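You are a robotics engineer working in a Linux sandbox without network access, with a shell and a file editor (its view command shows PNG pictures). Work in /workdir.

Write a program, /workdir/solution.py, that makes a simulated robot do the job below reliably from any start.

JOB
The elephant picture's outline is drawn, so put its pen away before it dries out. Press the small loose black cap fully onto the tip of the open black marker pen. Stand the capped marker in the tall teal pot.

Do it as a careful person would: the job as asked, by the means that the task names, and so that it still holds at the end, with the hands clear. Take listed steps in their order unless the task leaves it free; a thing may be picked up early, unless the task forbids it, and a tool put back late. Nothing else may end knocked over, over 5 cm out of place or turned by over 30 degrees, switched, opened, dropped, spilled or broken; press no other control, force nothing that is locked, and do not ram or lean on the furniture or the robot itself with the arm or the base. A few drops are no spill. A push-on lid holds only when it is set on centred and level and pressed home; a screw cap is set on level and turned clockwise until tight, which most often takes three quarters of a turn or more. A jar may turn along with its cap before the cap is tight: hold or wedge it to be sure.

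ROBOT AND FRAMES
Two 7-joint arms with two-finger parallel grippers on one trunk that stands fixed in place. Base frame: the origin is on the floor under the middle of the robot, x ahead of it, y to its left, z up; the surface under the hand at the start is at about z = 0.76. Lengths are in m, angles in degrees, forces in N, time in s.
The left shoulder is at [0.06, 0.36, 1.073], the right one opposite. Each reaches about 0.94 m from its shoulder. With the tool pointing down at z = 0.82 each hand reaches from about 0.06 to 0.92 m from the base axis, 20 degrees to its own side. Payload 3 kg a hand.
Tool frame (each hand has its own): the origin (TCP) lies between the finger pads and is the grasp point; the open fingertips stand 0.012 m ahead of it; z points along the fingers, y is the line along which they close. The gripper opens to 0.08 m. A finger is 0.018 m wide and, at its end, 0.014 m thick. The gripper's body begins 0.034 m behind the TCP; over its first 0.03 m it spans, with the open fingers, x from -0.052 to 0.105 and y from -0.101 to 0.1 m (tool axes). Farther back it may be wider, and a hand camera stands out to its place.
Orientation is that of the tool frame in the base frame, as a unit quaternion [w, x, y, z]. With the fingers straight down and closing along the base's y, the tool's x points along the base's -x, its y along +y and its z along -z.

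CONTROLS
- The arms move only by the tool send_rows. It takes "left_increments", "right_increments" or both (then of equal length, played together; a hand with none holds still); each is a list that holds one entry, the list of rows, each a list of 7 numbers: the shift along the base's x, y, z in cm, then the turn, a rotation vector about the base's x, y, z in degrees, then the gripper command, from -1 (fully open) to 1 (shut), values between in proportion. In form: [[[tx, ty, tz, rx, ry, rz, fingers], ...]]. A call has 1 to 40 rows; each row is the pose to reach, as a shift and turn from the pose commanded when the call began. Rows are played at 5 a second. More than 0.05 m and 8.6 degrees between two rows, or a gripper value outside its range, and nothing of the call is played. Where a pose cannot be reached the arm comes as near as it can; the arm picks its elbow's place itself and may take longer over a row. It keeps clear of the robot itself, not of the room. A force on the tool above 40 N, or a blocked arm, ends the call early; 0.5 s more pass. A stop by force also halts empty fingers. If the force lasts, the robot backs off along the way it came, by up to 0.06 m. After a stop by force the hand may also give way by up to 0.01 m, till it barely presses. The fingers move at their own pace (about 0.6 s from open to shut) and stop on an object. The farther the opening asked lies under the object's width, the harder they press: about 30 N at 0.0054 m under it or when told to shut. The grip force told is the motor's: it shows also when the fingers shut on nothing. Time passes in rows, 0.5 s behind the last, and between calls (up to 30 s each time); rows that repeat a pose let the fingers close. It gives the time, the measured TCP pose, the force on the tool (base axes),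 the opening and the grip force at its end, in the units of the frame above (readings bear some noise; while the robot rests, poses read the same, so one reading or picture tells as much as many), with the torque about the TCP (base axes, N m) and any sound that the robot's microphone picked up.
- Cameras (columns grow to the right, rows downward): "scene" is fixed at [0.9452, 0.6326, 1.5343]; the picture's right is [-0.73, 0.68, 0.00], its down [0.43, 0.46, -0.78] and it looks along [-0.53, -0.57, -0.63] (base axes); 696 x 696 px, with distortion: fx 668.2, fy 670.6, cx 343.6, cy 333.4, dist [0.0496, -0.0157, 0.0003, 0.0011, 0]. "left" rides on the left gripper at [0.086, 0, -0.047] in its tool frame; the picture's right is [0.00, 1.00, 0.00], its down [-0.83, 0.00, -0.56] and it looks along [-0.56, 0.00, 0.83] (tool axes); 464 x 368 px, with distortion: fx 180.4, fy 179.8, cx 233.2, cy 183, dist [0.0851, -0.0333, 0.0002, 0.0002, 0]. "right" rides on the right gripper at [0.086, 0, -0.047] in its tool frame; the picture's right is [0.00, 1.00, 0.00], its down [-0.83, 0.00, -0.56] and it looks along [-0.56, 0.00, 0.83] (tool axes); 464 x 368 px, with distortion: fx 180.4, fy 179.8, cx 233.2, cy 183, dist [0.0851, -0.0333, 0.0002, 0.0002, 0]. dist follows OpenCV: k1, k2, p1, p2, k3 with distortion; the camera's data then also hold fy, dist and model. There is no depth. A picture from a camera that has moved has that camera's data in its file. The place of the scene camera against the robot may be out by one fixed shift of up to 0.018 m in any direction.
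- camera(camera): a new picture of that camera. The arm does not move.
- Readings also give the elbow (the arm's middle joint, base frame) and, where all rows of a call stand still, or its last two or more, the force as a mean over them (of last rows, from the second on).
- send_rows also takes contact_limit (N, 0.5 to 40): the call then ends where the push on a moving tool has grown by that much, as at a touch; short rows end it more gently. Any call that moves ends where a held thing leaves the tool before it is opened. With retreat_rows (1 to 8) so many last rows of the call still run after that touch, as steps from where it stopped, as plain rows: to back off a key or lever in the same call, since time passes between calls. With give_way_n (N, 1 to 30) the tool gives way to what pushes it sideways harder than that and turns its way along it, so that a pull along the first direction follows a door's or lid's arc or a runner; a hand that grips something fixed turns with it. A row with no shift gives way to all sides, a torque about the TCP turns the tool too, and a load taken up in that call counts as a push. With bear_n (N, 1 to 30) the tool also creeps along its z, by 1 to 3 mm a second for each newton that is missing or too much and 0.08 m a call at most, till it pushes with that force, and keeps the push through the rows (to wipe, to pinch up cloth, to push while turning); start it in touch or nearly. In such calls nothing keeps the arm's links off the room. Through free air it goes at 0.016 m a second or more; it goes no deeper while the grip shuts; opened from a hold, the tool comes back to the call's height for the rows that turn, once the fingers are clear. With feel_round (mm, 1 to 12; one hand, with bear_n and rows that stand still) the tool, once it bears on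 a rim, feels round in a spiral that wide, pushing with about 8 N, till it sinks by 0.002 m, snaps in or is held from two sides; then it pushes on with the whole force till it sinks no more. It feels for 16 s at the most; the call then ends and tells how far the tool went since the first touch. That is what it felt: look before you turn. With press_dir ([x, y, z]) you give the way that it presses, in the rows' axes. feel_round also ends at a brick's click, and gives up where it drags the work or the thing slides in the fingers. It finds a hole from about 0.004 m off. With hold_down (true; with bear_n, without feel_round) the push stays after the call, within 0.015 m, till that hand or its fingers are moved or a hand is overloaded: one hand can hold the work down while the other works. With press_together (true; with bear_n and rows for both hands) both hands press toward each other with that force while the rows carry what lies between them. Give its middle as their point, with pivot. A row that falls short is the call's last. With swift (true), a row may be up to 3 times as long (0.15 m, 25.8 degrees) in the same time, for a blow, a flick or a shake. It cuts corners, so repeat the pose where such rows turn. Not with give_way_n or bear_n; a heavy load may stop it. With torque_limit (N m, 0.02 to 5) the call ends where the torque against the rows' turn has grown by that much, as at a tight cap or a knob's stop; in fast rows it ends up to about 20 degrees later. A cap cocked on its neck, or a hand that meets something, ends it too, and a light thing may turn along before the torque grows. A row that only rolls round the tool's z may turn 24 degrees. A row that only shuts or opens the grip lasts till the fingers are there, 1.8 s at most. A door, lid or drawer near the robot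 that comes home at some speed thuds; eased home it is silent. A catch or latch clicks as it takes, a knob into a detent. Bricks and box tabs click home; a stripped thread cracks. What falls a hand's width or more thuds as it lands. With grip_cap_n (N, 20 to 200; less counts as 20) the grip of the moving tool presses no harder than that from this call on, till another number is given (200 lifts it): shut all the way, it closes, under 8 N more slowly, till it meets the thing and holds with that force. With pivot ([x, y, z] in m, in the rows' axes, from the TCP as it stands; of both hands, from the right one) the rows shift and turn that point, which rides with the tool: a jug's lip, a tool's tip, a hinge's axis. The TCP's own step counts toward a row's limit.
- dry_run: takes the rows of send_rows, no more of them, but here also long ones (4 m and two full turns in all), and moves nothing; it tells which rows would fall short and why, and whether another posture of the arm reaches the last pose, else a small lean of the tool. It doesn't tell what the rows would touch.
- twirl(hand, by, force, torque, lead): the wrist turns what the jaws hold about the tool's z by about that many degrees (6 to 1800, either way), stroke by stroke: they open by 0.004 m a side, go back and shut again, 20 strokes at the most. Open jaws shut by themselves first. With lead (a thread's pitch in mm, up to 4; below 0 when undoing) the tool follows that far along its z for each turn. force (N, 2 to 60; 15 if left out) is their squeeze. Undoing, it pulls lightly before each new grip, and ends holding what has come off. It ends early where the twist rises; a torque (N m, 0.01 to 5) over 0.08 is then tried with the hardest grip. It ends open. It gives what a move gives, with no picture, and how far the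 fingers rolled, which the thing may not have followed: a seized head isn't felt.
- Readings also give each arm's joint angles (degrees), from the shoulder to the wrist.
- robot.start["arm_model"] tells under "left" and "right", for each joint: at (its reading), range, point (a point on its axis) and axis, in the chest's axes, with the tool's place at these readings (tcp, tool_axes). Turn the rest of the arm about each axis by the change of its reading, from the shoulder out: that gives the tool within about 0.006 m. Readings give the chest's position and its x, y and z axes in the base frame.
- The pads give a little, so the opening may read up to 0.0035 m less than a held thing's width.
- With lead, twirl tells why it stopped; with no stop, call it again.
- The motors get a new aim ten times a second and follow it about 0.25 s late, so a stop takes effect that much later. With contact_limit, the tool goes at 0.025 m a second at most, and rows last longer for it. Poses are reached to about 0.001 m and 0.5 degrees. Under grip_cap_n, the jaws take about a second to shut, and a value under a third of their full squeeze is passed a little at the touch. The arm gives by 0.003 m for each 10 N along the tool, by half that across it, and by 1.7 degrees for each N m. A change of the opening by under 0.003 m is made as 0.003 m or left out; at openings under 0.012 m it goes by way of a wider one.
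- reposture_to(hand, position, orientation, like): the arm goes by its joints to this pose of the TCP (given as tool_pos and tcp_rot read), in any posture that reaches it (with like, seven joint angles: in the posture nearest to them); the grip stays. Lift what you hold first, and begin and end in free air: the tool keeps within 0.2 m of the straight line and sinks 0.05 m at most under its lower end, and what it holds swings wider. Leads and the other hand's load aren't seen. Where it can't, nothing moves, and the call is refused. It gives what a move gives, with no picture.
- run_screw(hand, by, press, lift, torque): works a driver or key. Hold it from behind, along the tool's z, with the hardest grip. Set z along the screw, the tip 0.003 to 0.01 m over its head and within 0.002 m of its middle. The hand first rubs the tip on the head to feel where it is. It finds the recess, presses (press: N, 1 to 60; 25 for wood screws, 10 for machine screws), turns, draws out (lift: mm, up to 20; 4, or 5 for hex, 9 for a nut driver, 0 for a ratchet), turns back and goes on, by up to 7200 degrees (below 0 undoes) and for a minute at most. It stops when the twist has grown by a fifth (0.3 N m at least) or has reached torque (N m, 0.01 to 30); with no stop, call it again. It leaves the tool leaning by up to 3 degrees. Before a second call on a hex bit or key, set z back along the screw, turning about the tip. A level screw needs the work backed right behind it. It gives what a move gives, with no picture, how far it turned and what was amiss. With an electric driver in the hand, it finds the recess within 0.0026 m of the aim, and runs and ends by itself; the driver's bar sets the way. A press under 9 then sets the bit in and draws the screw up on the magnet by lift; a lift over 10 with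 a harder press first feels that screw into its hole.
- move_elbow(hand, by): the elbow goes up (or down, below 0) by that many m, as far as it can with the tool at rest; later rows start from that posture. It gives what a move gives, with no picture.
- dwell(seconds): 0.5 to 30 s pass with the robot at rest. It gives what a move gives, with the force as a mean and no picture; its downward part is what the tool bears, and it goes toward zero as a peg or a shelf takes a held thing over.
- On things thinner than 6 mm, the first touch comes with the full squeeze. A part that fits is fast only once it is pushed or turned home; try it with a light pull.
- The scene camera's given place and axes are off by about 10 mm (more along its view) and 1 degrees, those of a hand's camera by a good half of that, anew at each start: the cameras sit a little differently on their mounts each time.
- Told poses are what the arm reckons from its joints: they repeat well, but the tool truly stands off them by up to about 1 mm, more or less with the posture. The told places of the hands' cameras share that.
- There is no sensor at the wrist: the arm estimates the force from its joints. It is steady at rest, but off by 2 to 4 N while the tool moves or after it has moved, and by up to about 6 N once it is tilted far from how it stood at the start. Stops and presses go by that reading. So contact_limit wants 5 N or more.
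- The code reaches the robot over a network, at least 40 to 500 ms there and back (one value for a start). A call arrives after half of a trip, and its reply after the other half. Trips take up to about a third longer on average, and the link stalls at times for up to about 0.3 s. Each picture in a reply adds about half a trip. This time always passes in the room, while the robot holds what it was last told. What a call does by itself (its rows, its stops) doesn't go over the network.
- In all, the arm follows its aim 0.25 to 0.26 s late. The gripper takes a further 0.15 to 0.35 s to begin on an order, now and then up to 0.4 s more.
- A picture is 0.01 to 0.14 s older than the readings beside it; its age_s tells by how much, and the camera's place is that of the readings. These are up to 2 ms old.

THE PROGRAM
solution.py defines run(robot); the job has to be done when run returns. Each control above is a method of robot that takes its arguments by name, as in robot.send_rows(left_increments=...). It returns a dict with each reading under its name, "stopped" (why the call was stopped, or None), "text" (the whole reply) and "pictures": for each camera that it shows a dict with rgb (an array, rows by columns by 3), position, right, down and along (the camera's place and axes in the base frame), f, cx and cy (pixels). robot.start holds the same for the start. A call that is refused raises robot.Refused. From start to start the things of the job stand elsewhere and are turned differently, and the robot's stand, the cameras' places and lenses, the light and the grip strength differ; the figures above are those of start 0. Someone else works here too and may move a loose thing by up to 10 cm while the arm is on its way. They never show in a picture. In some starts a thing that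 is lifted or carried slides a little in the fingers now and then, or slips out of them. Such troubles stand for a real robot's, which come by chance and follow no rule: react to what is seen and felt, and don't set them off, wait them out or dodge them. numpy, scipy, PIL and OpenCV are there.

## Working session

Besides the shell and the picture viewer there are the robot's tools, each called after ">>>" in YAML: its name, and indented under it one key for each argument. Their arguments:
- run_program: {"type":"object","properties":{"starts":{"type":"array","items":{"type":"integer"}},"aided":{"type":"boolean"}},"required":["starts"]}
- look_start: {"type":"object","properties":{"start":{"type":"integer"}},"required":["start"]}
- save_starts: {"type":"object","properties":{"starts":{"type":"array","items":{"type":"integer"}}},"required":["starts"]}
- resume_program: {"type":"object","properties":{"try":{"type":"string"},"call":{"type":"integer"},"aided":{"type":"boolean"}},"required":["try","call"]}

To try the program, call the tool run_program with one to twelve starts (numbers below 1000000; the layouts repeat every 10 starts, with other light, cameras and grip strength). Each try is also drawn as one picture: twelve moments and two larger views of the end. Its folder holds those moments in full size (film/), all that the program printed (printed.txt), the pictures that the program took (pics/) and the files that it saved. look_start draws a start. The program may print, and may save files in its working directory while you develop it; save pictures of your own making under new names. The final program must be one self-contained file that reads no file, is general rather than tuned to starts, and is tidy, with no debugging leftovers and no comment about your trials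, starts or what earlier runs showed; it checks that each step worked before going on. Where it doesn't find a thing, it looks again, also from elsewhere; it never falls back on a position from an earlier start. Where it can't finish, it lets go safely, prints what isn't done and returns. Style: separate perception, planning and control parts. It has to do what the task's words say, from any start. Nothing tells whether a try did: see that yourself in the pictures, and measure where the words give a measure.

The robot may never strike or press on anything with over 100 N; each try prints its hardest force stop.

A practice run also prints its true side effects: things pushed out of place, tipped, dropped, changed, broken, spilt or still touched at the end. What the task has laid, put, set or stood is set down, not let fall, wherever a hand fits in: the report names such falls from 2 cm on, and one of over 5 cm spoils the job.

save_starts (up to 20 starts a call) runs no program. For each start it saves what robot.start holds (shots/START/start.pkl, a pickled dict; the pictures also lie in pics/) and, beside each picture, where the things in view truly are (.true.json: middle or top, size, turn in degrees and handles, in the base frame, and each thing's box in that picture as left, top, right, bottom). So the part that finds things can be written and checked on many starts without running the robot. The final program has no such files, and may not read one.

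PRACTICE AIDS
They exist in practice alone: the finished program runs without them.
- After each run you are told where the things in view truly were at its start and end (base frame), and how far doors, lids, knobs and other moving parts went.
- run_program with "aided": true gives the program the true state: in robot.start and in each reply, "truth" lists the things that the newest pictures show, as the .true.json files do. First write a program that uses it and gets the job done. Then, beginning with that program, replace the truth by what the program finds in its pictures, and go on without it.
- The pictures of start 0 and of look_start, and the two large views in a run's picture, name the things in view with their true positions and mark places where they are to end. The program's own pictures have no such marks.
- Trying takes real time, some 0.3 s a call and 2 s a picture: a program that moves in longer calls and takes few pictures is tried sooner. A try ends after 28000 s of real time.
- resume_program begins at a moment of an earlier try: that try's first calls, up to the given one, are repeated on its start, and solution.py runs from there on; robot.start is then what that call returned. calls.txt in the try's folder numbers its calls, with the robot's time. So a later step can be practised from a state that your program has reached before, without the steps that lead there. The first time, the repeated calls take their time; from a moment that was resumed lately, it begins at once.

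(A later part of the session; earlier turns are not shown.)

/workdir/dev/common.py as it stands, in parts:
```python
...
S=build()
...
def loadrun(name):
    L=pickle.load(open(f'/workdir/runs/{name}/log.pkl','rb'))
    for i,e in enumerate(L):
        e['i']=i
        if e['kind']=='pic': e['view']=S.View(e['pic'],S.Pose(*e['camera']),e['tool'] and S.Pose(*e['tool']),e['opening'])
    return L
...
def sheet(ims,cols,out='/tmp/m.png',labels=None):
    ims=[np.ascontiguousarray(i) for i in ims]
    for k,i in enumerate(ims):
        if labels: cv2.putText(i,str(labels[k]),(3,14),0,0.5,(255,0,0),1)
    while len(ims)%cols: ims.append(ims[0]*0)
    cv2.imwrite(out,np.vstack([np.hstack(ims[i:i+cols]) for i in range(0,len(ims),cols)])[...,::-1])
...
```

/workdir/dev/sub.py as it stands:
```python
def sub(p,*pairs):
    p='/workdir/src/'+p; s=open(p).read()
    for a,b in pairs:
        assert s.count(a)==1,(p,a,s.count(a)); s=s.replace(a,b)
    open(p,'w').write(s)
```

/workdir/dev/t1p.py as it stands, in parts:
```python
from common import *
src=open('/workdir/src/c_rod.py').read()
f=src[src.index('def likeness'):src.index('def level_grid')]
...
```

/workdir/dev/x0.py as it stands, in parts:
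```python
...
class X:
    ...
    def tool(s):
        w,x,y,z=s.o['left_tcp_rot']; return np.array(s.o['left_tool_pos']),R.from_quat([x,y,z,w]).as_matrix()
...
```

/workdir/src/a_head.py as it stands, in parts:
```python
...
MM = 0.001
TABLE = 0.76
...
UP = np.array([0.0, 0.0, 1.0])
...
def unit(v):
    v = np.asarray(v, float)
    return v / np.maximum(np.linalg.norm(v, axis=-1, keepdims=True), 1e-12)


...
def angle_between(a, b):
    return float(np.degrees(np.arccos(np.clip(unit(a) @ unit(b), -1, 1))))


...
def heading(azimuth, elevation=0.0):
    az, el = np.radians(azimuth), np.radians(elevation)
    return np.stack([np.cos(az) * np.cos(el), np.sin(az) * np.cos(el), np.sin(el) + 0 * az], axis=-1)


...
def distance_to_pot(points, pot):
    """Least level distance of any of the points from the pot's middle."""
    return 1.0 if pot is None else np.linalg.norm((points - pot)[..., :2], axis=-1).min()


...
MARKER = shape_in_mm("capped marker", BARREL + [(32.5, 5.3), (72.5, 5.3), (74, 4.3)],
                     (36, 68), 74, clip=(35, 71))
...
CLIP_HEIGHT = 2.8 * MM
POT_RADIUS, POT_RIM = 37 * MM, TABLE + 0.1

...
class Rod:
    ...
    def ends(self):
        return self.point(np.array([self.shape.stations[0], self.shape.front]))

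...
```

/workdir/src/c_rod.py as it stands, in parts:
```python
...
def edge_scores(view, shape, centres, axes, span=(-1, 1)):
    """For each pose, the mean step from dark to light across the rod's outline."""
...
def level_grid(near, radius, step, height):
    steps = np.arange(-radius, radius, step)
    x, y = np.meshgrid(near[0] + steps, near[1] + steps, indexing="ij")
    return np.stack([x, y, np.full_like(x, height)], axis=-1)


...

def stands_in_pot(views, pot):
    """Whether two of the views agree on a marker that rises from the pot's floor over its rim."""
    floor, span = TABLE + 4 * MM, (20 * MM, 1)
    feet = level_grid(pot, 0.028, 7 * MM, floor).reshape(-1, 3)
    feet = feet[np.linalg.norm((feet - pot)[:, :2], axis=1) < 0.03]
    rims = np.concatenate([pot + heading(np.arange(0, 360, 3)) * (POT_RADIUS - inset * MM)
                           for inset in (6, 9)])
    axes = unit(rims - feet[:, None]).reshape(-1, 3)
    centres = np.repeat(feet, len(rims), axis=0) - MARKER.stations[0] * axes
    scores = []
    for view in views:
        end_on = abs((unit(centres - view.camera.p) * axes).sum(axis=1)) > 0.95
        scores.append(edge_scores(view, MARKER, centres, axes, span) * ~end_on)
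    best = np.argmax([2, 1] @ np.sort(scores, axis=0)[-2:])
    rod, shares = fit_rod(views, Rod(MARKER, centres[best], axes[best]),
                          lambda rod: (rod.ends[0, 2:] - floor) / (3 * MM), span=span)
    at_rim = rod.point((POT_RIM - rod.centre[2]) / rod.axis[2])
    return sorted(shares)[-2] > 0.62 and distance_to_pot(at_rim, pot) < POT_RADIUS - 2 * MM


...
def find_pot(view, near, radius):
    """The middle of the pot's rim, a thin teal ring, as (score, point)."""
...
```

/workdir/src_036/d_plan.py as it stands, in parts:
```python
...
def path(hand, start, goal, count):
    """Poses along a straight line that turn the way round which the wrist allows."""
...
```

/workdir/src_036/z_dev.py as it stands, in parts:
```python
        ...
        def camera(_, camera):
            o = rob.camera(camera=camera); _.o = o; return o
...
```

View /tmp/m.png

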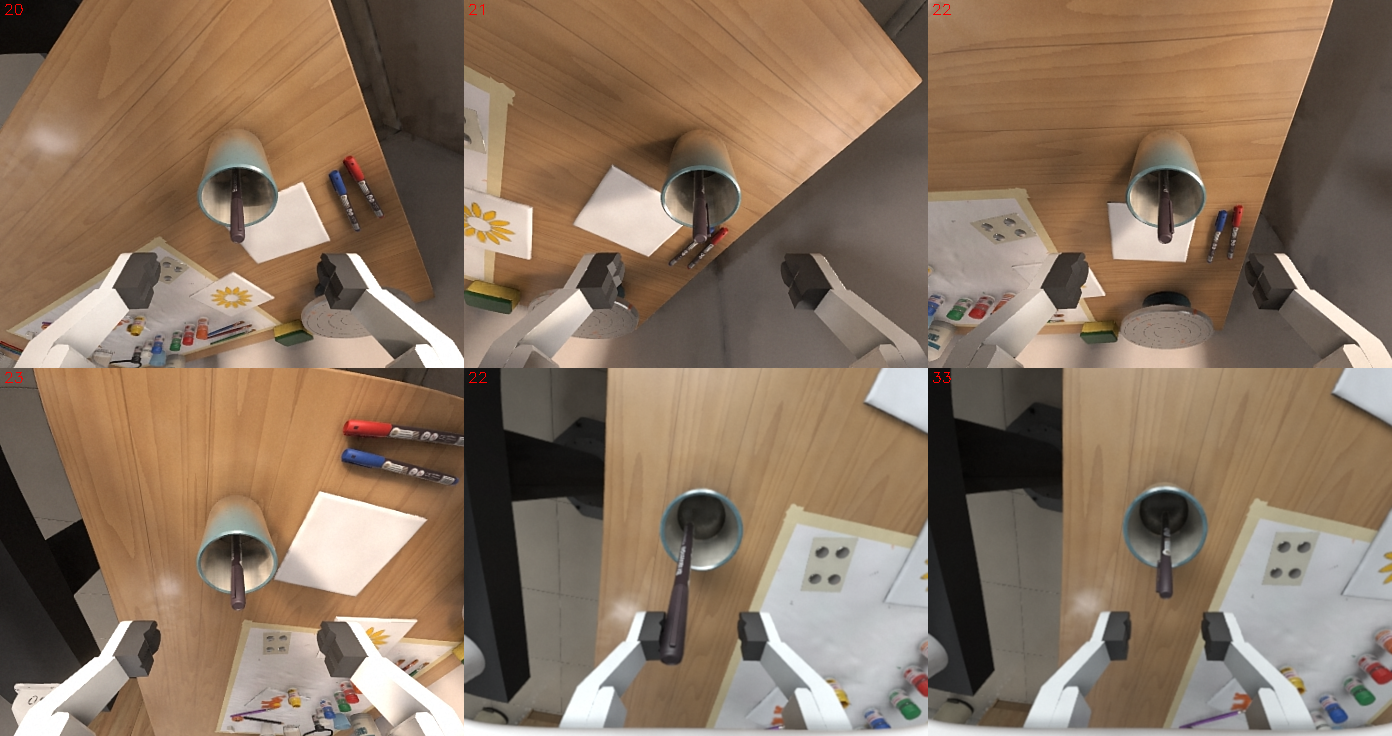

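```bash
cd /workdir/dev && export OMP_NUM_THREADS=1 && cat sub.py && python3 - <<'E'
from sub import sub
sub('c_rod.py',('''def stands_in_pot(views, pot):
    """Whether two of the views agree on a marker that rises from the pot's floor over its rim."""
    floor, span = TABLE + 4 * MM, (20 * MM, 1)
    feet = level_grid(pot, 0.028, 7 * MM, floor).reshape(-1, 3)
    feet = feet[np.linalg.norm((feet - pot)[:, :2], axis=1) < 0.03]
    rims = np.concatenate([pot + heading(np.arange(0, 360, 3)) * (POT_RADIUS - inset * MM)
                           for inset in (6, 9)])
    axes = unit(rims - feet[:, None]).reshape(-1, 3)
    centres = np.repeat(feet, len(rims), axis=0) - MARKER.stations[0] * axes
    scores = []
''','''def poses_in_pot(pot):
    """Centres and axes of markers on the pot's floor that lean on its rim or stand upright."""
    def floor(step):
        points = level_grid(pot, 0.028, step, POT_FLOOR).reshape(-1, 3)
        return points[np.linalg.norm((points - pot)[:, :2], axis=1) < 0.03]

    leaning, upright = floor(7 * MM), floor(1.5 * MM)
    rims = np.concatenate([pot + heading(np.arange(0, 360, 3)) * (POT_RADIUS - inset * MM)
                           for inset in (6, 9)])
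    axes = np.r_[unit(rims - leaning[:, None]).reshape(-1, 3), UP + 0 * upright]
    feet = np.r_[np.repeat(leaning, len(rims), axis=0), upright]
    return feet - MARKER.stations[0] * axes, axes


def stands_in_pot(views, pot):
    """Whether two of the views agree on a marker that rises from the pot's floor over its rim."""
    centres, axes = poses_in_pot(pot)
    span, scores = (20 * MM, 1), []
'''),('(rod.ends[0, 2:] - floor) / (3 * MM)','(rod.ends[0, 2:] - POT_FLOOR) / (3 * MM)'))
sub('a_head.py',('POT_RADIUS, POT_RIM = 37 * MM, TABLE + 0.1','POT_RADIUS, POT_FLOOR, POT_RIM = 37 * MM, TABLE + 4 * MM, TABLE + 0.1'))
E
cat > inpot.py <<'E'
from common import *
from multiprocessing import Pool
import os
def f(run):
    try: L=loadrun(run)
    except Exception as e: return []
    out=[]; V=[]
    for e in L:
        if e['kind']=='pic' and 'check_marker' in e['who']:
            V.append(e['view'])
            if len(V)>=2:
                sc,pot=S.find_pot(V[-1],V[-1].tool.p,0.2)
                if sc>0.42:
                    t=time.time(); out.append((run,e['i'],len(V),bool(S.stands_in_pot(V,pot)),round(time.time()-t,1)))
        elif e['kind']=='pic': V=[]
    return out
runs=[r.split('/')[-1] for r in sorted(glob.glob('../runs/0[2-9]*')) if os.path.exists(r+'/log.pkl')]
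with Pool(2) as p: R=[x for r in p.map(f,runs) for x in r]
print(len(runs),'true',sum(x[3] for x in R),'maxt',max(x[4] for x in R))
for x in R:
    if not x[3] or x[2]>2: print(x)
E
python3 inpot.py
```

```text
def sub(p,*pairs):
    p='/workdir/src/'+p; s=open(p).read()
    for a,b in pairs:
        assert s.count(a)==1,(p,a,s.count(a)); s=s.replace(a,b)
    open(p,'w').write(s)
54 true 45 maxt 1.4
('020_start125', 24, 3, True, 0.7)
('020_start125', 25, 4, True, 0.8)
('043_start912042', 25, 2, False, 0.5)
('043_start912042', 26, 3, False, 0.8)
('043_start912042', 27, 4, True, 1.1)
('043_start912042', 28, 5, True, 1.4)
('043_start912047', 20, 2, False, 0.5)
('043_start912047', 21, 3, False, 0.7)
('043_start912047', 22, 4, False, 1.0)
('043_start912047', 23, 5, False, 1.1)
('046_start912047', 20, 2, False, 0.5)
('046_start912047', 21, 3, False, 0.7)
('046_start912047', 22, 4, False, 1.0)
('046_start912047', 23, 5, False, 1.4)
('046_start913101', 22, 3, True, 0.6)
('046_start913101', 23, 4, True, 0.8)
('046_start913101', 24, 5, True, 1.1)
('046_start913105', 20, 2, False, 0.5)
('046_start913105', 21, 3, False, 0.8)
('046_start913105', 22, 4, False, 1.2)
('046_start913105', 23, 5, False, 1.4)
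```

```bash
cd /workdir/dev && export OMP_NUM_THREADS=1 && grep -nE "in_pot|FAULT|check_marker|NOTE" ../runs/043_start912042/dev.txt; python3 -c "
from common import *
L=loadrun('043_start912042')
E=[e for e in L if e['kind']=='pic' and 'check_marker' in e['who']]
print([e['i'] for e in E])
sheet([e['pic']['rgb'] for e in E[:6]],3,labels=[e['i'] for e in E[:6]])
"
```

```text
39:   NOTE the cap slipped out of the fingers
62:[133.2] > stand_in_pot
66:   FAULT beside pot
68:[147.9] ! stand_in_pot: the capped marker slipped out of the fingers
69:   NOTE the capped marker slipped out of the fingers
70:[147.9] > check_marker
73:   in_pot 2 False
75:   in_pot 3 False
77:   in_pot 4 False
79:   in_pot 5 False
80:[164.2] < check_marker False
102:[250.6] > stand_in_pot
112:[275.6] > check_marker
115:   in_pot 2 True
116:[281.3] < check_marker True
[24, 25, 26, 27, 28, 45, 46]
```

View /tmp/m.png

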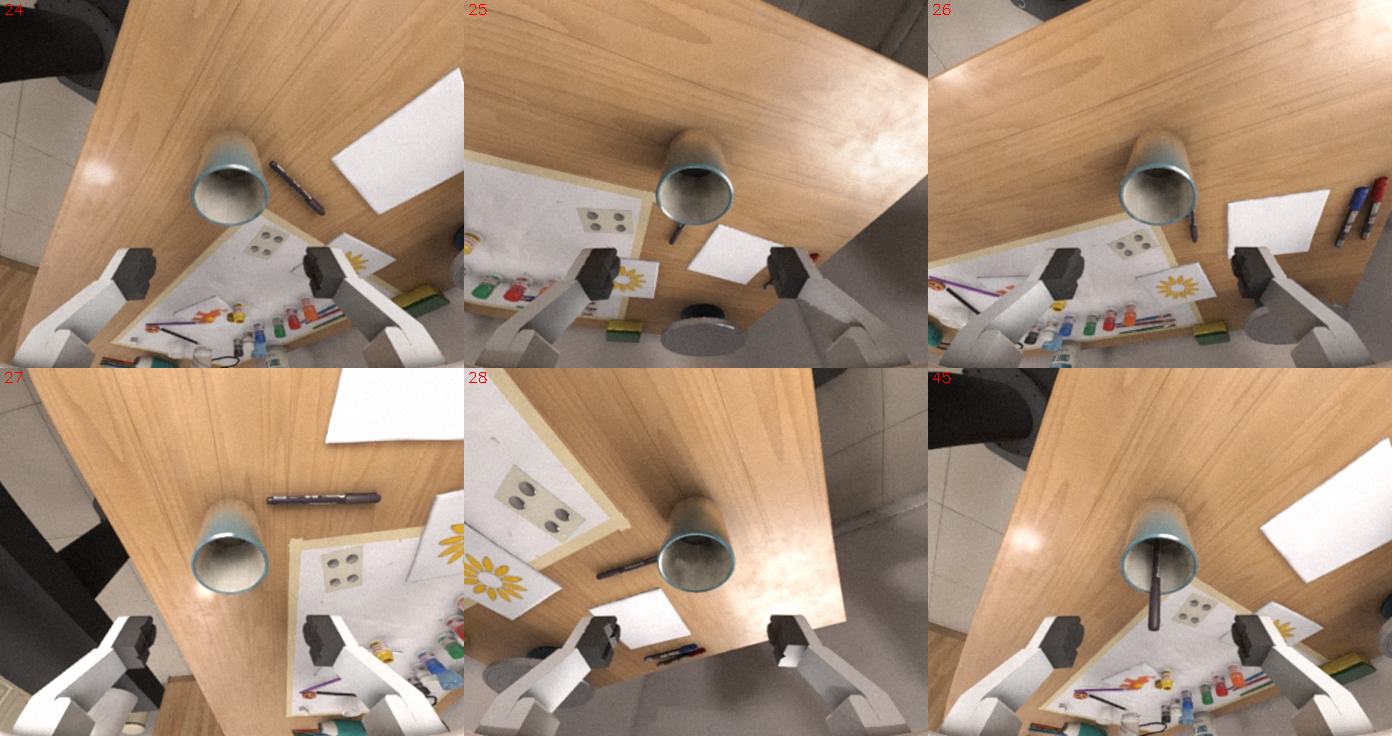

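```bash
cd /workdir/dev && export OMP_NUM_THREADS=1 && cat > inpot.py <<'E'
from common import *
from multiprocessing import Pool
import os
_f=S.fit_rod; last=[]
def g(*a,**k):
    r=_f(*a,**k); last[:]=[r]; return r
S.fit_rod=g
def f(run):
    try: L=loadrun(run)
    except Exception as e: return []
    out=[]; V=[]
    for e in L:
        if e['kind']=='pic' and 'check_marker' in e['who']:
            V.append(e['view'])
            if len(V)>=2:
                sc,pot=S.find_pot(V[-1],V[-1].tool.p,0.2)
                if sc>0.42:
                    ok=bool(S.stands_in_pot(V,pot)); rod,sh=last[0]
                    es=[float(S.edge_scores(v,S.MARKER,rod.centre[None],rod.axis[None],(0.02,1))[0]) for v in V]
                    sl=[abs(S.unit(rod.centre-v.camera.p)@rod.axis) for v in V]
                    out.append((run,e['i'],ok,np.array(sh),np.array(es),np.array(sl),round(S.angle_between(rod.axis,S.UP)),round(rod.ends[0,2],3),round(S.distance_to_pot(rod.ends[0],pot),3)))
        elif e['kind']=='pic': V=[]
    return out
runs=[r.split('/')[-1] for r in sorted(glob.glob('../runs/0[2-9]*')) if os.path.exists(r+'/log.pkl')]
with Pool(2) as p: R=[x for r in p.map(f,runs) for x in r]
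for x in R: print(*x)
E
python3 inpot.py
```

```text
020_start120 23 True [1.   0.93] [0.64 0.48] [0.59 0.72] 15 0.765 0.005
020_start121 24 True [1.   0.95] [0.53 0.4 ] [0.61 0.73] 14 0.766 0.002
020_start122 23 True [1.   0.97] [0.66 0.51] [0.61 0.73] 14 0.765 0.006
020_start123 38 True [0.95 0.98] [0.44 0.56] [0.62 0.74] 15 0.765 0.005
020_start124 51 True [1.   0.97] [0.55 0.68] [0.57 0.71] 15 0.766 0.005
020_start125 23 True [0.62 0.69] [0.25 0.25] [0.88 0.76] 4 0.767 0.02
020_start125 24 True [0.75 0.23 0.92] [0.34 0.02 0.43] [0.85 0.73 0.78] 3 0.768 0.013
020_start125 25 True [0.8  0.2  0.25 0.92] [0.27 0.   0.05 0.53] [0.79 0.71 0.73 0.88] 4 0.763 0.022
020_start126 23 True [1.   0.95] [0.65 0.48] [0.6  0.72] 14 0.765 0.006
020_start127 38 True [1.   0.92] [0.62 0.46] [0.57 0.7 ] 17 0.767 0.001
020_start128 23 True [1.   0.95] [0.68 0.43] [0.63 0.76] 14 0.766 0.006
020_start129 23 True [1. 1.] [0.61 0.57] [0.55 0.7 ] 17 0.767 0.002
034_start125 36 True [0.97 0.97] [0.65 0.52] [0.55 0.69] 19 0.766 0.003
035_start125 13 True [0.9  0.92] [0.58 0.47] [0.58 0.71] 16 0.766 0.002
036_start230 24 True [1.   0.95] [0.58 0.48] [0.6  0.75] 17 0.766 0.002
036_start231 24 True [1.   0.97] [0.63 0.5 ] [0.56 0.7 ] 17 0.766 0.001
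036_start232 24 True [1.   0.95] [0.66 0.49] [0.58 0.72] 17 0.766 0.004
036_start233 28 True [1.   0.95] [0.67 0.36] [0.6  0.74] 17 0.764 0.003
036_start234 24 True [1.   0.98] [0.67 0.59] [0.56 0.71] 17 0.766 0.002
036_start235 24 True [1.   0.96] [0.67 0.44] [0.59 0.74] 17 0.767 0.002
036_start236 24 True [1.   0.95] [0.63 0.52] [0.56 0.71] 18 0.766 0.003
036_start237 28 True [1.   0.98] [0.63 0.48] [0.6  0.73] 14 0.766 0.004
036_start238 24 True [1.   0.98] [0.63 0.54] [0.59 0.72] 17 0.766 0.002
036_start239 32 True [1.   0.96] [0.54 0.46] [0.58 0.72] 17 0.765 0.002
043_start902041 32 True [1.   0.93] [0.52 0.46] [0.57 0.71] 16 0.765 0.002
043_start902046 45 True [1.   0.93] [0.63 0.63] [0.57 0.71] 17 0.768 0.003
043_start905043 38 True [0.95 0.93] [0.63 0.43] [0.57 0.71] 17 0.766 0.002
043_start905048 32 True [1.   0.97] [0.62 0.59] [0.58 0.73] 18 0.766 0.004
043_start912042 25 False [0.23 0.49] [0.02 0.28] [0.87 0.98] 22 0.766 0.043
043_start912042 26 False [0.54 0.18 0.41] [0.27 0.05 0.18] [0.89 0.55 0.73] 36 0.766 0.057
043_start912042 27 True [0.75 0.33 0.66 0.15] [0.28 0.16 0.36 0.03] [1.   0.8  0.95 0.93] 31 0.767 0.042
043_start912042 28 True [0.69 0.38 0.77 0.3  0.05] [0.25 0.17 0.37 0.03 0.02] [1.   0.79 0.94 0.93 0.58] 32 0.765 0.041
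043_start912042 46 True [1.  0.9] [0.65 0.4 ] [0.57 0.71] 17 0.766 0.003
043_start912047 20 False [0.54 0.36] [0.16 0.2 ] [0.96 0.93] 25 0.763 0.018
043_start912047 21 False [0.31 0.23 0.23] [0.15 0.02 0.13] [0.86 0.52 0.69] 35 0.766 0.058
043_start912047 22 False [0.33 0.23 0.44 0.18] [0.09 0.12 0.32 0.01] [1.   0.78 0.93 0.94] 27 0.767 0.033
043_start912047 23 False [0.38 0.11 0.3  0.46 0.02] [ 0.21 -0.    0.17  0.16  0.01] [0.93 0.61 0.78 1.   0.48] 29 0.766 0.036
046_start912047 20 False [0.46 0.41] [0.17 0.24] [0.95 0.95] 24 0.763 0.016
046_start912047 21 False [0.28 0.15 0.57] [0.08 0.04 0.31] [0.99 0.81 0.94] 24 0.766 0.022
046_start912047 22 False [0.46 0.23 0.31 0.15] [0.19 0.13 0.23 0.03] [1.   0.81 0.95 0.91] 28 0.767 0.035
046_start912047 23 False [0.66 0.2  0.48 0.18 0.03] [ 0.08  0.13  0.35  0.02 -0.  ] [1.   0.8  0.94 0.92 0.58] 30 0.766 0.033
046_start912047 46 True [0.98 0.97] [0.59 0.54] [0.57 0.71] 17 0.767 0.003
046_start913100 39 True [0.98 0.93] [0.58 0.52] [0.62 0.75] 17 0.767 0.0
046_start913101 21 True [0.9  0.75] [0.48 0.16] [0.82 0.82] 2 0.765 0.004
046_start913101 22 True [0.9  0.75 0.9 ] [0.48 0.16 0.52] [0.82 0.82 0.82] 2 0.765 0.004
046_start913101 23 True [0.9  0.77 0.9  0.92] [0.48 0.17 0.52 0.42] [0.82 0.83 0.82 0.82] 1 0.766 0.002
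046_start913101 24 True [0.89 0.77 0.9  0.92 0.7 ] [0.48 0.16 0.52 0.41 0.16] [0.82 0.83 0.82 0.83 0.83] 1 0.766 0.003
046_start913102 40 True [0.9  0.81] [0.49 0.41] [0.52 0.7 ] 22 0.764 0.01
046_start913103 24 True [1.   0.93] [0.67 0.51] [0.55 0.7 ] 17 0.766 0.003
046_start913104 27 True [1.   0.93] [0.61 0.54] [0.57 0.72] 18 0.765 0.005
046_start913105 20 False [0.46 0.31] [0.17 0.13] [0.98 0.85] 21 0.768 0.04
046_start913105 21 False [0.48 0.44 0.59] [0.19 0.25 0.18] [0.96 0.94 1.  ] 25 0.763 0.019
046_start913105 22 False [0.41 0.16 0.43 0.36] [0.32 0.03 0.23 0.2 ] [1.   0.8  0.93 0.94] 26 0.761 0.021
046_start913105 23 False [0.48 0.31 0.48 0.1  0.11] [0.11 0.18 0.29 0.   0.03] [1.   0.82 0.95 0.92 0.6 ] 30 0.765 0.035
046_start913105 43 True [1.   0.92] [0.6  0.43] [0.57 0.71] 17 0.765 0.003
046_start913106 28 True [1.   0.95] [0.67 0.55] [0.57 0.72] 17 0.765 0.004
046_start913107 27 True [1.   0.93] [0.63 0.41] [0.56 0.7 ] 18 0.765 0.003
046_start913108 66 True [1.   0.98] [0.68 0.55] [0.59 0.72] 16 0.766 0.004
046_start913109 35 True [0.95 0.91] [0.42 0.55] [0.6  0.74] 15 0.765 0.006
```

```bash
cd /workdir/dev && export OMP_NUM_THREADS=1 && python3 - <<'E'
from sub import sub
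sub('c_rod.py',('''    """Whether two of the views agree on a marker that rises from the pot's floor over its rim."""
    centres, axes = poses_in_pot(pot)
    span, scores = (20 * MM, 1), []
    for view in views:
        end_on = abs((unit(centres - view.camera.p) * axes).sum(axis=1)) > 0.95
        scores.append(edge_scores(view, MARKER, centres, axes, span) * ~end_on)
    best = np.argmax([2, 1] @ np.sort(scores, axis=0)[-2:])
''','''    """Whether the views agree on a marker that rises from the pot's floor over its rim."""
    centres, axes = poses_in_pot(pot)
    span, scores = (20 * MM, 1), 0
    for view in views:
        end_on = abs((unit(centres - view.camera.p) * axes).sum(axis=1)) > 0.95
        scores = scores + edge_scores(view, MARKER, centres, axes, span) * ~end_on
    best = np.argmax(scores)
'''),('sorted(shares)[-2] > 0.62 and','np.mean(shares) > 0.75 and'))
E
python3 inpot.py | awk '/False/ || /913101/ || /913102/ {print} /True/{n++} END{print n}'
```

```text
020_start125 23 False [0.62 0.69] [0.25 0.25] [0.88 0.76] 4 0.767 0.02
020_start125 24 False [0.75 0.23 0.92] [0.34 0.02 0.43] [0.85 0.73 0.78] 3 0.768 0.013
020_start125 25 False [0.8  0.2  0.23 0.92] [0.27 0.   0.05 0.53] [0.79 0.71 0.73 0.88] 4 0.763 0.022
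043_start912042 25 False [0.23 0.49] [0.02 0.28] [0.87 0.98] 22 0.766 0.043
043_start912042 26 False [0.69 0.21 0.43] [0.26 0.07 0.18] [0.92 0.59 0.77] 34 0.768 0.052
043_start912042 27 False [0.52 0.3  0.49 0.25] [0.18 0.14 0.21 0.06] [0.97 0.74 0.88 0.97] 24 0.764 0.034
043_start912042 28 False [0.69 0.38 0.77 0.3  0.05] [0.25 0.17 0.37 0.03 0.02] [1.   0.79 0.94 0.93 0.58] 32 0.765 0.041
043_start912047 20 False [0.54 0.36] [0.16 0.2 ] [0.96 0.93] 25 0.763 0.018
043_start912047 21 False [0.54 0.25 0.39] [0.15 0.09 0.25] [0.99 0.78 0.92] 25 0.767 0.031
043_start912047 22 False [0.33 0.23 0.44 0.18] [0.09 0.12 0.32 0.01] [1.   0.78 0.93 0.94] 27 0.767 0.033
043_start912047 23 False [0.26 0.34 0.36 0.21 0.05] [0.07 0.17 0.1  0.06 0.  ] [0.92 0.91 0.94 0.83 0.81] 8 0.763 0.021
046_start912047 20 False [0.46 0.41] [0.17 0.24] [0.95 0.95] 24 0.763 0.016
046_start912047 21 False [0.38 0.21 0.28] [0.12 0.12 0.14] [0.94 0.68 0.82] 23 0.765 0.04
046_start912047 22 False [0.36 0.31 0.33 0.33] [0.12 0.13 0.11 0.12] [0.96 0.76 0.88 0.96] 17 0.763 0.028
046_start912047 23 False [0.66 0.2  0.48 0.18 0.03] [ 0.08  0.13  0.35  0.02 -0.  ] [1.   0.8  0.94 0.92 0.58] 30 0.766 0.033
046_start913101 21 True [0.9  0.75] [0.48 0.16] [0.82 0.82] 2 0.765 0.004
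046_start913101 22 True [0.9  0.75 0.9 ] [0.48 0.16 0.52] [0.82 0.82 0.82] 2 0.765 0.004
046_start913101 23 True [0.9  0.77 0.9  0.92] [0.48 0.17 0.52 0.42] [0.82 0.83 0.82 0.82] 1 0.766 0.002
046_start913101 24 True [0.89 0.77 0.9  0.92 0.7 ] [0.48 0.16 0.52 0.41 0.16] [0.82 0.83 0.82 0.83 0.83] 1 0.766 0.003
046_start913102 40 True [1.   0.98] [0.63 0.29] [0.58 0.73] 17 0.766 0.004
046_start913105 20 False [0.48 0.31] [0.17 0.17] [0.98 0.86] 19 0.766 0.034
046_start913105 21 False [0.49 0.41 0.28] [0.13 0.23 0.07] [0.95 0.94 0.99] 20 0.766 0.016
046_start913105 22 False [0.28 0.38 0.31 0.16] [0.05 0.21 0.15 0.07] [0.94 0.91 0.95 0.85] 11 0.764 0.012
046_start913105 23 False [0.48 0.31 0.48 0.1  0.11] [0.11 0.18 0.29 0.   0.03] [1.   0.82 0.95 0.92 0.6 ] 30 0.765 0.035
40
```

```bash
cd /workdir && grep -nE "FAULT|NOTE|! |reach|hover|pick|inspect|meet|gauge" runs/046_start913106/dev.txt | cut -c1-230 | head -50; for s in 913100 913108 912047; do echo == $s;  grep -nE "FAULT|NOTE|< pick|< inspect|> meet|hand_over" runs/046_start$s/dev.txt | cut -c1-200; done
```

```text
8:[2.2] > inspect pen [ 691.  -129.6  764.5]
10:[19.2] < inspect pen [ 691.6 -129.5  764.8] ax [-55.3  15.    0.2]
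11:[19.2] > hover
12:[23.9] < hover ('right', 'pen [ 692.9 -129.8  763.6] ax [-55.3  14.9   0.4]', 'yaw', 165)
13:[23.9] > pick right
15:[36.0] < pick [('pen [-3.8 -0.   8. ] ax [57.3 -0.  -0.3]', 0.0096)]
17:[47.8] > inspect pen [640.  -40.  764.8]
19:[52.6] < inspect pen [638.4 -39.1 765. ] ax [-49.8 -28.2   0.2]
20:[52.6] > hover
21:[57.2] < hover ('right', 'pen [639.9 -40.8 764.4] ax [-49.8 -28.3   0.3]', 'yaw', -150)
22:[57.2] > pick right
24:[69.1] < pick [('pen [21.7 -0.   8.2] ax [57.3 -0.  -0.3]', 0.0094)]
25:[69.1] > inspect cap [518.4 -90.1 780.8]
28:[85.9] < inspect cap [520.8 -90.2 779.1] ax [  0.2   0.  -57.3]
29:[85.9] > hover
30:[93.4] < hover ('left', 'cap [521.8 -88.9 781.2] ax [ -0.    0.  -57.3]', 'yaw', 60)
31:[93.4] > pick left
32:[103.0] < pick [('cap [-0.5  0.   8.1] ax [-0.1 -0.  57.3]', 0.0115), ('pen [21.7 -0.   8.2] ax [57.3 -0.  -0.3]', 0.0091)]
33:[103.0] > meet
34:   FAULT drop cap [521.6 -88.8 920. ]
36:[108.2] ! meet: the cap slipped out of the fingers
37:   NOTE the cap slipped out of the fingers
38:[108.2] > inspect cap [521.3 -89.3 911.7]
41:[117.6] < inspect cap [521.6 -90.4 779.3] ax [  0.1   0.  -57.3]
42:[117.6] > hover
43:[125.6] < hover ('left', 'cap [522.7 -89.4 781.1] ax [ -0.1   0.1 -57.3]', 'yaw', 60)
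44:[125.6] > pick left
45:[135.3] < pick [('cap [-0.2  0.   8.3] ax [-0.1  0.  57.3]', 0.011), ('pen [21.7 -0.   8.2] ax [57.3 -0.  -0.3]', 0.0091)]
46:[135.3] > meet
47:[142.9] > gauge
50:[150.5] < gauge ['cap [-0.3 -0.2  6.6] ax [ 0.6  0.3 57.3]', 'pen [21.1 -0.2  8.6] ax [57.3 -0.5  0.5]']
76:   FAULT drop capped marker [425.   88.7 915.5]
80:[212.4] ! check_marker: the right hand did not get where it should (out of reach)
81:   NOTE the right hand did not get where it should (out of reach)
== 913100
11:[18.4] < inspect pen [743.7 -80.6 764.7] ax [-55.2  15.4   0.2]
16:[34.7] < pick [('pen [-4.1 -0.   8.5] ax [57.3  0.  -0.1]', 0.0095)]
20:[50.8] < inspect pen [680.3  -0.8 764.5] ax [-50.  -28.    0.2]
25:[66.9] < pick [('pen [21.8  0.   8. ] ax [57.3  0.  -0.3]', 0.0095)]
29:[81.5] < inspect cap [570.  -40.3 781.1] ax [  0.2  -0.  -57.3]
33:[96.4] < pick [('cap [0.3 0.  9.2] ax [ 0.  -0.  57.3]', 0.0112), ('pen [21.8  0.   8. ] ax [57.3  0.  -0.3]', 0.0095)]
34:[96.4] > meet
35:   FAULT drop cap [569.1 -39.  919.7]
38:   NOTE the cap slipped out of the fingers
42:[110.3] < inspect cap [568.9 -39.8 781.3] ax [  0.2  -0.2 -57.3]
46:[125.7] < pick [('cap [-0.5  0.   9.7] ax [-0.1  0.  57.3]', 0.0115), ('pen [21.8  0.   8. ] ax [57.3  0.  -0.3]', 0.0095)]
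47:[125.7] > meet
48:   FAULT drop cap [ 545.6 -103.9 1052.2]
51:   NOTE the cap slipped out of the fingers
55:[143.9] < inspect cap [529.1   4.  766.4] ax [31.2 48.   0. ]
60:[161.3] < pick [('cap [8.6 0.  7.9] ax [57.3  0.   0.2]', 0.0123), ('pen [21.8  0.   8. ] ax [57.3  0.  -0.3]', 0.0095)]
61:[161.3] > meet
62:   FAULT drop pen [ 539.6 -350.   919.6]
65:   NOTE the pen slipped out of the fingers
68:[175.4] < inspect pen [ 518.3 -351.4  764.9] ax [-57.3   0.4   0.2]
73:[190.9] < pick [('cap [8.6 0.  7.9] ax [57.3  0.   0.2]', 0.0123), ('pen [22.4  0.   8.3] ax [57.3 -0.  -0.3]', 0.0095)]
74:[190.9] > meet
93:[229.2] > hand_over
94:[229.2] > meet
== 913108
11:[18.6] < inspect pen [ 692.4 -179.7  764.6] ax [-55.1  15.8   0.2]
16:[34.1] < pick [('pen [-3.9  0.   8.9] ax [57.3 -0.  -0.2]', 0.0094)]
20:[50.0] < inspect pen [638.8 -99.9 764.6] ax [-52.6 -22.7   0.2]
25:[65.5] < pick [('pen [22.5 -0.   9.1] ax [57.3  0.   0.1]', 0.0094)]
29:[81.1] < inspect cap [ 521.1 -140.   780. ] ax [  0.2   0.1 -57.3]
33:[95.3] < pick [('cap [0.4 0.  8.7] ax [ 0.   0.  57.3]', 0.0114), ('pen [22.5 -0.   9.1] ax [57.3  0.   0.1]', 0.0094)]
34:[95.3] > meet
35:   FAULT drop cap [ 525.4    5.7 1050.8]
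38:   NOTE the cap slipped out of the fingers
42:[113.5] < inspect cap [521.4 -20.8 765.1] ax [ -6.7 -56.9  -0. ]
47:[129.8] < pick [('cap [-0.4  0.   8. ] ax [-57.3  -0.   -0.1]', 0.012), ('pen [22.5 -0.   9.1] ax [57.3  0.   0.1]', 0.0094)]
48:   FAULT drop cap [579.7 -99.7 879.8]
50:   NOTE the cap slipped out of the fingers
54:[152.9] < inspect cap [ 473.2 -196.9  764.6] ax [ 56. -12.  -0.]
60:[188.4] < pick [('cap [-0.7  0.   8.5] ax [-57.3   0.    0.1]', 0.0117)]
62:   NOTE the cap slipped out of the fingers
65:[193.9] < inspect pen [ 519.8 -359.8  764.6] ax [-57.3   0.7   0.2]
70:[209.2] < pick [('pen [26.6  0.   8.8] ax [57.3  0.  -0.2]', 0.0094)]
74:[223.8] < inspect cap [ 477.9 -189.8  764.4] ax [ 56.1 -11.5   0. ]
80:[259.3] < pick [('cap [-0.2 -0.   8.6] ax [57.3  0.  -0.3]', 0.0107)]
84:[276.8] < inspect pen [ 479.8 -359.3  764.7] ax [-57.3   0.8   0.2]
89:[292.3] < pick [('pen [21.7 -0.   9.1] ax [57.3 -0.  -0.3]', 0.0095)]
93:[306.1] < inspect cap [ 582.4 -139.3  766.5] ax [ 41.8 -39.2   0. ]
98:   FAULT drop cap [ 588.2 -145.9  880. ]
101:   NOTE the cap slipped out of the fingers
105:[348.4] < inspect cap [ 527.1 -170.7  764.9] ax [ 38.2 -42.7   0.1]
110:[377.0] < pick [('cap [ 9.5 -0.   8. ] ax [57.3  0.  -0.5]', 0.012), ('pen [21.7 -0.   9.1] ax [57.3 -0.  -0.3]', 0.0094)]
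111:[377.0] > meet
114:   NOTE the cap slipped out of the fingers
118:[388.2] < inspect cap [ 593.3 -109.3  764.9] ax [-36.7 -44.   -0. ]
123:[403.6] < pick [('cap [9.  0.  8.5] ax [57.3  0.   0. ]', 0.0121), ('pen [21.7 -0.   9.1] ax [57.3 -0.  -0.3]', 0.0094)]
124:[403.6] > meet
143:[446.3] > hand_over
144:[446.3] > meet
== 912047
10:[17.2] < inspect pen [793.1 -79.4 764.3] ax [-55.4  14.6   0.2]
15:[31.6] < pick [('pen [-4.   0.   8.3] ax [57.3 -0.  -0.1]', 0.0096)]
19:[46.0] < inspect pen [ 705.  -137.2  766. ] ax [-54.6 -17.2  -0. ]
24:[59.5] < pick [('pen [22.1 -0.   8.3] ax [57.3  0.   0.8]', 0.0096)]
28:[72.8] < inspect cap [620.1 -40.3 781.4] ax [  0.2   0.  -57.3]
32:[86.0] < pick [('cap [ 0.3 -0.   9.5] ax [ 0.1 -0.  57.3]', 0.0112), ('pen [22.1 -0.   8.3] ax [57.3  0.   0.8]', 0.0096)]
33:[86.0] > meet
56:   FAULT beside pot
58:   NOTE the capped marker slipped out of the fingers
72:[153.2] < inspect capped marker [574.7 317.  766.2] ax [57.1 -4.3 -0. ]
77:[170.4] < pick [('capped marker [-3.5 -0.   7. ] ax [57.3 -0.  -0.1]', 0.0096)]
81:[196.1] < inspect capped marker [538.  119.5 765.2] ax [-40.  -41.    0.1]
86:[211.9] < pick [('capped marker [19.8  0.   4.8] ax [57.3  0.   0. ]', 0.0093)]
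87:[211.9] > hand_over
88:[211.9] > meet
96:   NOTE the capped marker slipped out of the fingers
99:[247.9] < inspect capped marker [ 554.4 -115.1  765.1] ax [ 24.  -52.   -0.3]
104:[263.4] < pick [('capped marker [22.5  0.   7.2] ax [57.3 -0.  -0.2]', 0.0096)]
105:[263.4] > hand_over
106:[263.4] > meet
```

```bash
cd /workdir && sed -n 60,100p runs/046_start913106/dev.txt | cut -c1-260; tail -25 runs/046_start913106/calls.txt | cut -c1-250
```

```text
   push 12.7 -10.1
   push 14.5 -12.0
   push 16.0 -13.8
   call 169.5 ['left'] dict_keys([])  ['heard: snap'] [array([ 607.4, -169.2,  949.8])]
[169.5] < press None depth 28.6 F 16.0 -13.8 grip 36.7 37.0
[169.5] > relax
[171.2] < relax None depth 28.3 F -0.2 -0.0 grip 37.2 37.5
[171.2] > pass_on
[176.9] > stand_in_pot
[176.9] > measure_marker
   fit_held capped marker [ 0.2  0.1 59.6] ax [ -0.6  -0.3 -57.3] -> capped marker [ 1.4 -0.4 59.4] ax [ -0.3   0.2 -57.3] 0.98
[186.2] < measure_marker capped marker [ 1.4 -0.4 59.4] ax [ -0.3   0.2 -57.3]
[186.2] > locate_pot
   pot 0.82 [424.  88.]
[189.2] < locate_pot [424.  88. 860.]
   pot 0.75 [424.  90.]
   FAULT drop capped marker [425.   88.7 915.5]
   pot 0.76 [424.  90.]
   call 202.1 ['left'] dict_keys(['contact_limit']) stopped in row 3 (left hand): the force on the tool changed by as much as was asked; the c [] [array([424.5,  88.9, 915.5])]
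[209.5] > check_marker
[212.4] ! check_marker: the right hand did not get where it should (out of reach)
   NOTE the right hand did not get where it should (out of reach)
[212.4] > check_marker
   pot 0.81 [422.  90.]
   pot 0.69 [422.  86.]
   in_pot 2 True
[217.1] < check_marker True
102 183.0 s send_rows
103 186.2 s send_rows
104 186.5 s camera
105 189.2 s send_rows
106 189.6 s camera
107 191.2 s send_rows
108 191.6 s camera
109 196.4 s send_rows
110 198.2 s send_rows
111 200.1 s send_rows
112 200.5 s camera
113 202.1 s send_rows
114 203.8 s send_rows
115 205.6 s send_rows
116 206.9 s send_rows
117 207.2 s camera
118 209.5 s send_rows
119 210.8 s send_rows
120 212.4 s send_rows
121 213.7 s send_rows
122 214.1 s camera
123 217.1 s send_rows
124 217.4 s camera
125 221.9 s send_rows
126 222.9 s send_rows
```

```bash
cd /workdir && cp solution.py /tmp/solution_keep.py && cat > solution.py <<'E'
def run(robot):
    print(robot.start["text"])
    r = robot.send_rows(right_increments=[[[0,3,0,0,0,0,0],[0,6,0,0,0,0,0]]])
    print(r["text"])
    r = robot.send_rows(right_increments=[[[0,0,0,0,0,0,0]]*4])
    print(r["text"])
E
```

```text
(no output)
```

>>> resume_program:
  try: "046_start913106"
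  call: 118

```text
start 913106: the program ran to its end; ended at 213 s after 2 calls; force stops 0; side effects: none; picture: runs/047_start913106/film.png
truly, at the start (base frame, m): marker pen middle [0.693, -0.13, 0.765], turned 75.0 degrees; brush pot middle [0.423, 0.087, 0.81], turned 177.0 degrees; stick-on mirror middle [0.609, 0.074, 0.762], turned -90.0 degrees; stick-on mirror middle [0.582, 0.068, 0.762], turned -90.0 degrees; backing card middle [0.6, 0.05, 0.76], turned -78.0 degrees; marker cap middle [0.52, -0.089, 0.781], turned -90.0 degrees; blank board middle [0.63, 0.31, 0.762], turned -97.0 degrees; stick-on mirror middle [0.618, 0.031, 0.762], turned -90.0 degrees; stick-on mirror middle [0.591, 0.025, 0.762], turned -90.0 degrees; flat paintbrush middle [0.618, -0.354, 0.767], turned 45.0 degrees
truly, at the end (base frame, m): marker pen middle [0.428, 0.069, 0.83], turned 89.0 degrees; brush pot middle [0.423, 0.087, 0.81], turned 177.0 degrees; marker cap middle [0.431, 0.055, 0.881], turned -52.0 degrees; stick-on mirror middle [0.582, 0.068, 0.762], turned -90.0 degrees; stick-on mirror middle [0.591, 0.025, 0.762], turned -90.0 degrees; backing card middle [0.6, 0.05, 0.76], turned -78.0 degrees; stick-on mirror middle [0.609, 0.074, 0.762], turned -90.0 degrees; tape roll middle [0.58, -0.437, 0.763], turned 96.0 degrees; stick-on mirror middle [0.618, 0.031, 0.762], turned -90.0 degrees; flat paintbrush middle [0.618, -0.354, 0.767], turned 45.0 degrees; eraser middle [0.57, -0.55, 0.766], turned -65.0 degrees; pencil middle [0.684, -0.442, 0.763], turned -14.0 degrees; mixing cup middle [0.7, -0.495, 0.776], turned -90.0 degrees; elephant picture middle [0.681, -0.271, 0.762], turned -107.0 degrees; rinsing glass middle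 [0.8, -0.505, 0.803], turned -90.0 degrees; blank board middle [0.63, 0.31, 0.762], turned -97.0 degrees
t: 209.5
left_tool_pos: [0.4318, 0.0601, 0.9496]
left_tcp_rot: [-0.09, 0.615, 0.78, 0.075]
left_ft_force: [-0.6, 0.3, -1.0]
left_mean force: [-0.49, 0.26, -0.92]
left_wrist_torque: [0.04, 0.1, 0.04]
left_opening: 0.0
left_grasp_force: 25.7
left_joint angles: [34.5, 3.5, 7.0, 131.8, -10.3, 56.0, -28.5]
left_elbow: [0.1379, 0.2951, 1.383]
right_tool_pos: [0.5233, -0.486, 1.0155]
right_tcp_rot: [0.005, 0.002, 1.0, 0.002]
right_ft_force: [-1.0, 1.0, 0.7]
right_mean force: [-1.05, 0.95, 0.89]
right_wrist_torque: [0.16, -0.05, 0.1]
right_opening: 0.0403
right_grasp_force: 0.1
right_joint angles: [-18.4, -7.8, 3.0, 136.4, 1.0, 50.9, -15.8]
right_elbow: [0.0979, -0.368, 1.3969]
left joints allow a turn about the tool's z of: [180.0, -140.0]
chest position: [0.0, -0.0, 1.073]
chest axes: [[1.0, 0.0, 0.0], [0.0, 1.0, 0.0], [0.0, 0.0, 1.0]]
t: 210.8
left_tool_pos: [0.4318, 0.0598, 0.9495]
left_tcp_rot: [-0.09, 0.615, 0.78, 0.075]
left_ft_force: [-0.2, 0.4, -1.1]
left_wrist_torque: [0.0, 0.09, 0.06]
left_opening: 0.0
left_grasp_force: 25.7
left_joint angles: [34.5, 3.5, 7.0, 131.8, -10.3, 56.0, -28.5]
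left_elbow: [0.1379, 0.2951, 1.383]
right_tool_pos: [0.5238, -0.4258, 1.016]
right_tcp_rot: [0.005, 0.003, 1.0, 0.001]
right_ft_force: [-0.3, 2.7, 0.5]
right_wrist_torque: [-0.07, 0.12, 0.04]
right_opening: 0.0403
right_grasp_force: 0.0
right_joint angles: [-15.0, -9.9, 6.9, 138.7, 1.7, 50.6, -9.1]
right_elbow: [0.0881, -0.3569, 1.3981]
right joints allow a turn about the tool's z of: [130.0, -200.0]
chest position: [0.0001, -0.0003, 1.073]
chest axes: [[1.0, 0.0, -0.0001], [0.0, 1.0, 0.0002], [0.0001, -0.0002, 1.0]]
t: 212.4
left_tool_pos: [0.4318, 0.0601, 0.9496]
left_tcp_rot: [-0.09, 0.615, 0.78, 0.075]
left_ft_force: [-1.3, 0.1, -0.8]
left_mean force: [-1.29, 0.03, -0.78]
left_wrist_torque: [0.03, 0.04, 0.1]
left_opening: 0.0
left_grasp_force: 25.2
left_joint angles: [34.5, 3.5, 7.0, 131.8, -10.3, 56.0, -28.5]
left_elbow: [0.1379, 0.2951, 1.383]
right_tool_pos: [0.5236, -0.4258, 1.0161]
right_tcp_rot: [0.005, 0.002, 1.0, 0.002]
right_ft_force: [0.0, 3.2, 0.6]
right_mean force: [-0.07, 3.0, 0.62]
right_wrist_torque: [-0.07, 0.2, 0.05]
right_opening: 0.0403
right_grasp_force: 0.0
right_joint angles: [-15.0, -9.9, 6.8, 138.6, 1.8, 50.7, -9.3]
right_elbow: [0.0881, -0.3569, 1.3981]
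right joints allow a turn about the tool's z of: [130.0, -200.0]
chest position: [0.0, -0.0, 1.073]
chest axes: [[1.0, 0.0, 0.0], [0.0, 1.0, 0.0], [0.0, 0.0, 1.0]]
```

```bash
cd /workdir && sed -n 50,60p runs/046_start913106/dev.txt | cut -c1-260; grep -nE " 1(4[0-9]|5[0-9]|6[0-9]|7[0-7])\.[0-9] s" runs/046_start913106/calls.txt | tr '\n' ';'
```

```text
[150.5] < gauge ['cap [-0.3 -0.2  6.6] ax [ 0.6  0.3 57.3]', 'pen [21.1 -0.2  8.6] ax [57.3 -0.5  0.5]']
[150.5] > slide_on
   call 154.1 ['left'] dict_keys(['contact_limit']) stopped in row 6 (left hand): the force on the tool changed by as much as was asked; the c [] [array([ 592.8, -146.3,  975.4])]
   call 158.0 ['left'] dict_keys(['bear_n', 'feel_round', 'press_dir']) stopped in row 10 (left hand): it sank and bears again, or is held from two sides; the com [] [array([ 598.2, -152.8,  966.5])]
   call 161.9 ['left'] dict_keys(['bear_n', 'feel_round', 'press_dir']) stopped in row 10 (left hand): it sank and bears again, or is held from two sides; the com [] [array([ 604.5, -164.2,  953.4])]
[161.9] < slide_on None depth 27.4 F 1.6 0.3 grip 37.2 36.7
[161.9] > press
   push 4.3 -1.8
   push 7.2 -5.1
   push 9.5 -7.9
   push 12.7 -10.1
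80:80 142.9 s send_rows;81:81 144.8 s send_rows;82:82 146.4 s send_rows;83:83 146.8 s camera;84:84 147.3 s camera;85:85 150.5 s send_rows;86:86 152.0 s send_rows;87:87 154.1 s send_rows;88:88 158.0 s send_rows;89:89 161.9 s send_rows;90:90 163.2 s send_rows;91:91 164.4 s send_rows;92:92 165.7 s send_rows;93:93 166.9 s send_rows;94:94 168.2 s send_rows;95:95 169.5 s send_rows;96:96 171.2 s send_rows;97:97 173.0 s send_rows;98:98 175.2 s send_rows;99:99 176.9 s send_rows;
```

```bash
cd /workdir && cat > solution.py <<'E'
import numpy as np
from scipy.spatial.transform import Rotation
def run(robot):
    def show(tag, r): print(tag, r["t"], r["left_tool_pos"], r["right_tool_pos"], r["left_ft_force"], r["right_ft_force"], (r.get("stopped") or "")[:400])
    r = robot.start; show("start", r)
    w,x,y,z = r["left_tcp_rot"]; ax = Rotation.from_quat([x,y,z,w]).as_matrix()[:,2]
    rows = lambda d, n: [[(ax*d*100*(k+1)/n).tolist()+[0,0,0,1] for k in range(n)]]
    show("touch", robot.send_rows(left_increments=rows(0.036, 12), contact_limit=6))
    show("rest", robot.send_rows(left_increments=rows(0, 2)))
    for wd in (3, 4):
        show("feel", robot.send_rows(left_increments=rows(0, 10), bear_n=8, feel_round=wd, press_dir=ax.tolist()))
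        show("rest", robot.send_rows(left_increments=rows(0, 2)))
    show("back", robot.send_rows(left_increments=rows(-0.05, 8)))
    show("rest", robot.send_rows(left_increments=rows(0, 2)))
E
```

```text
(no output)
```

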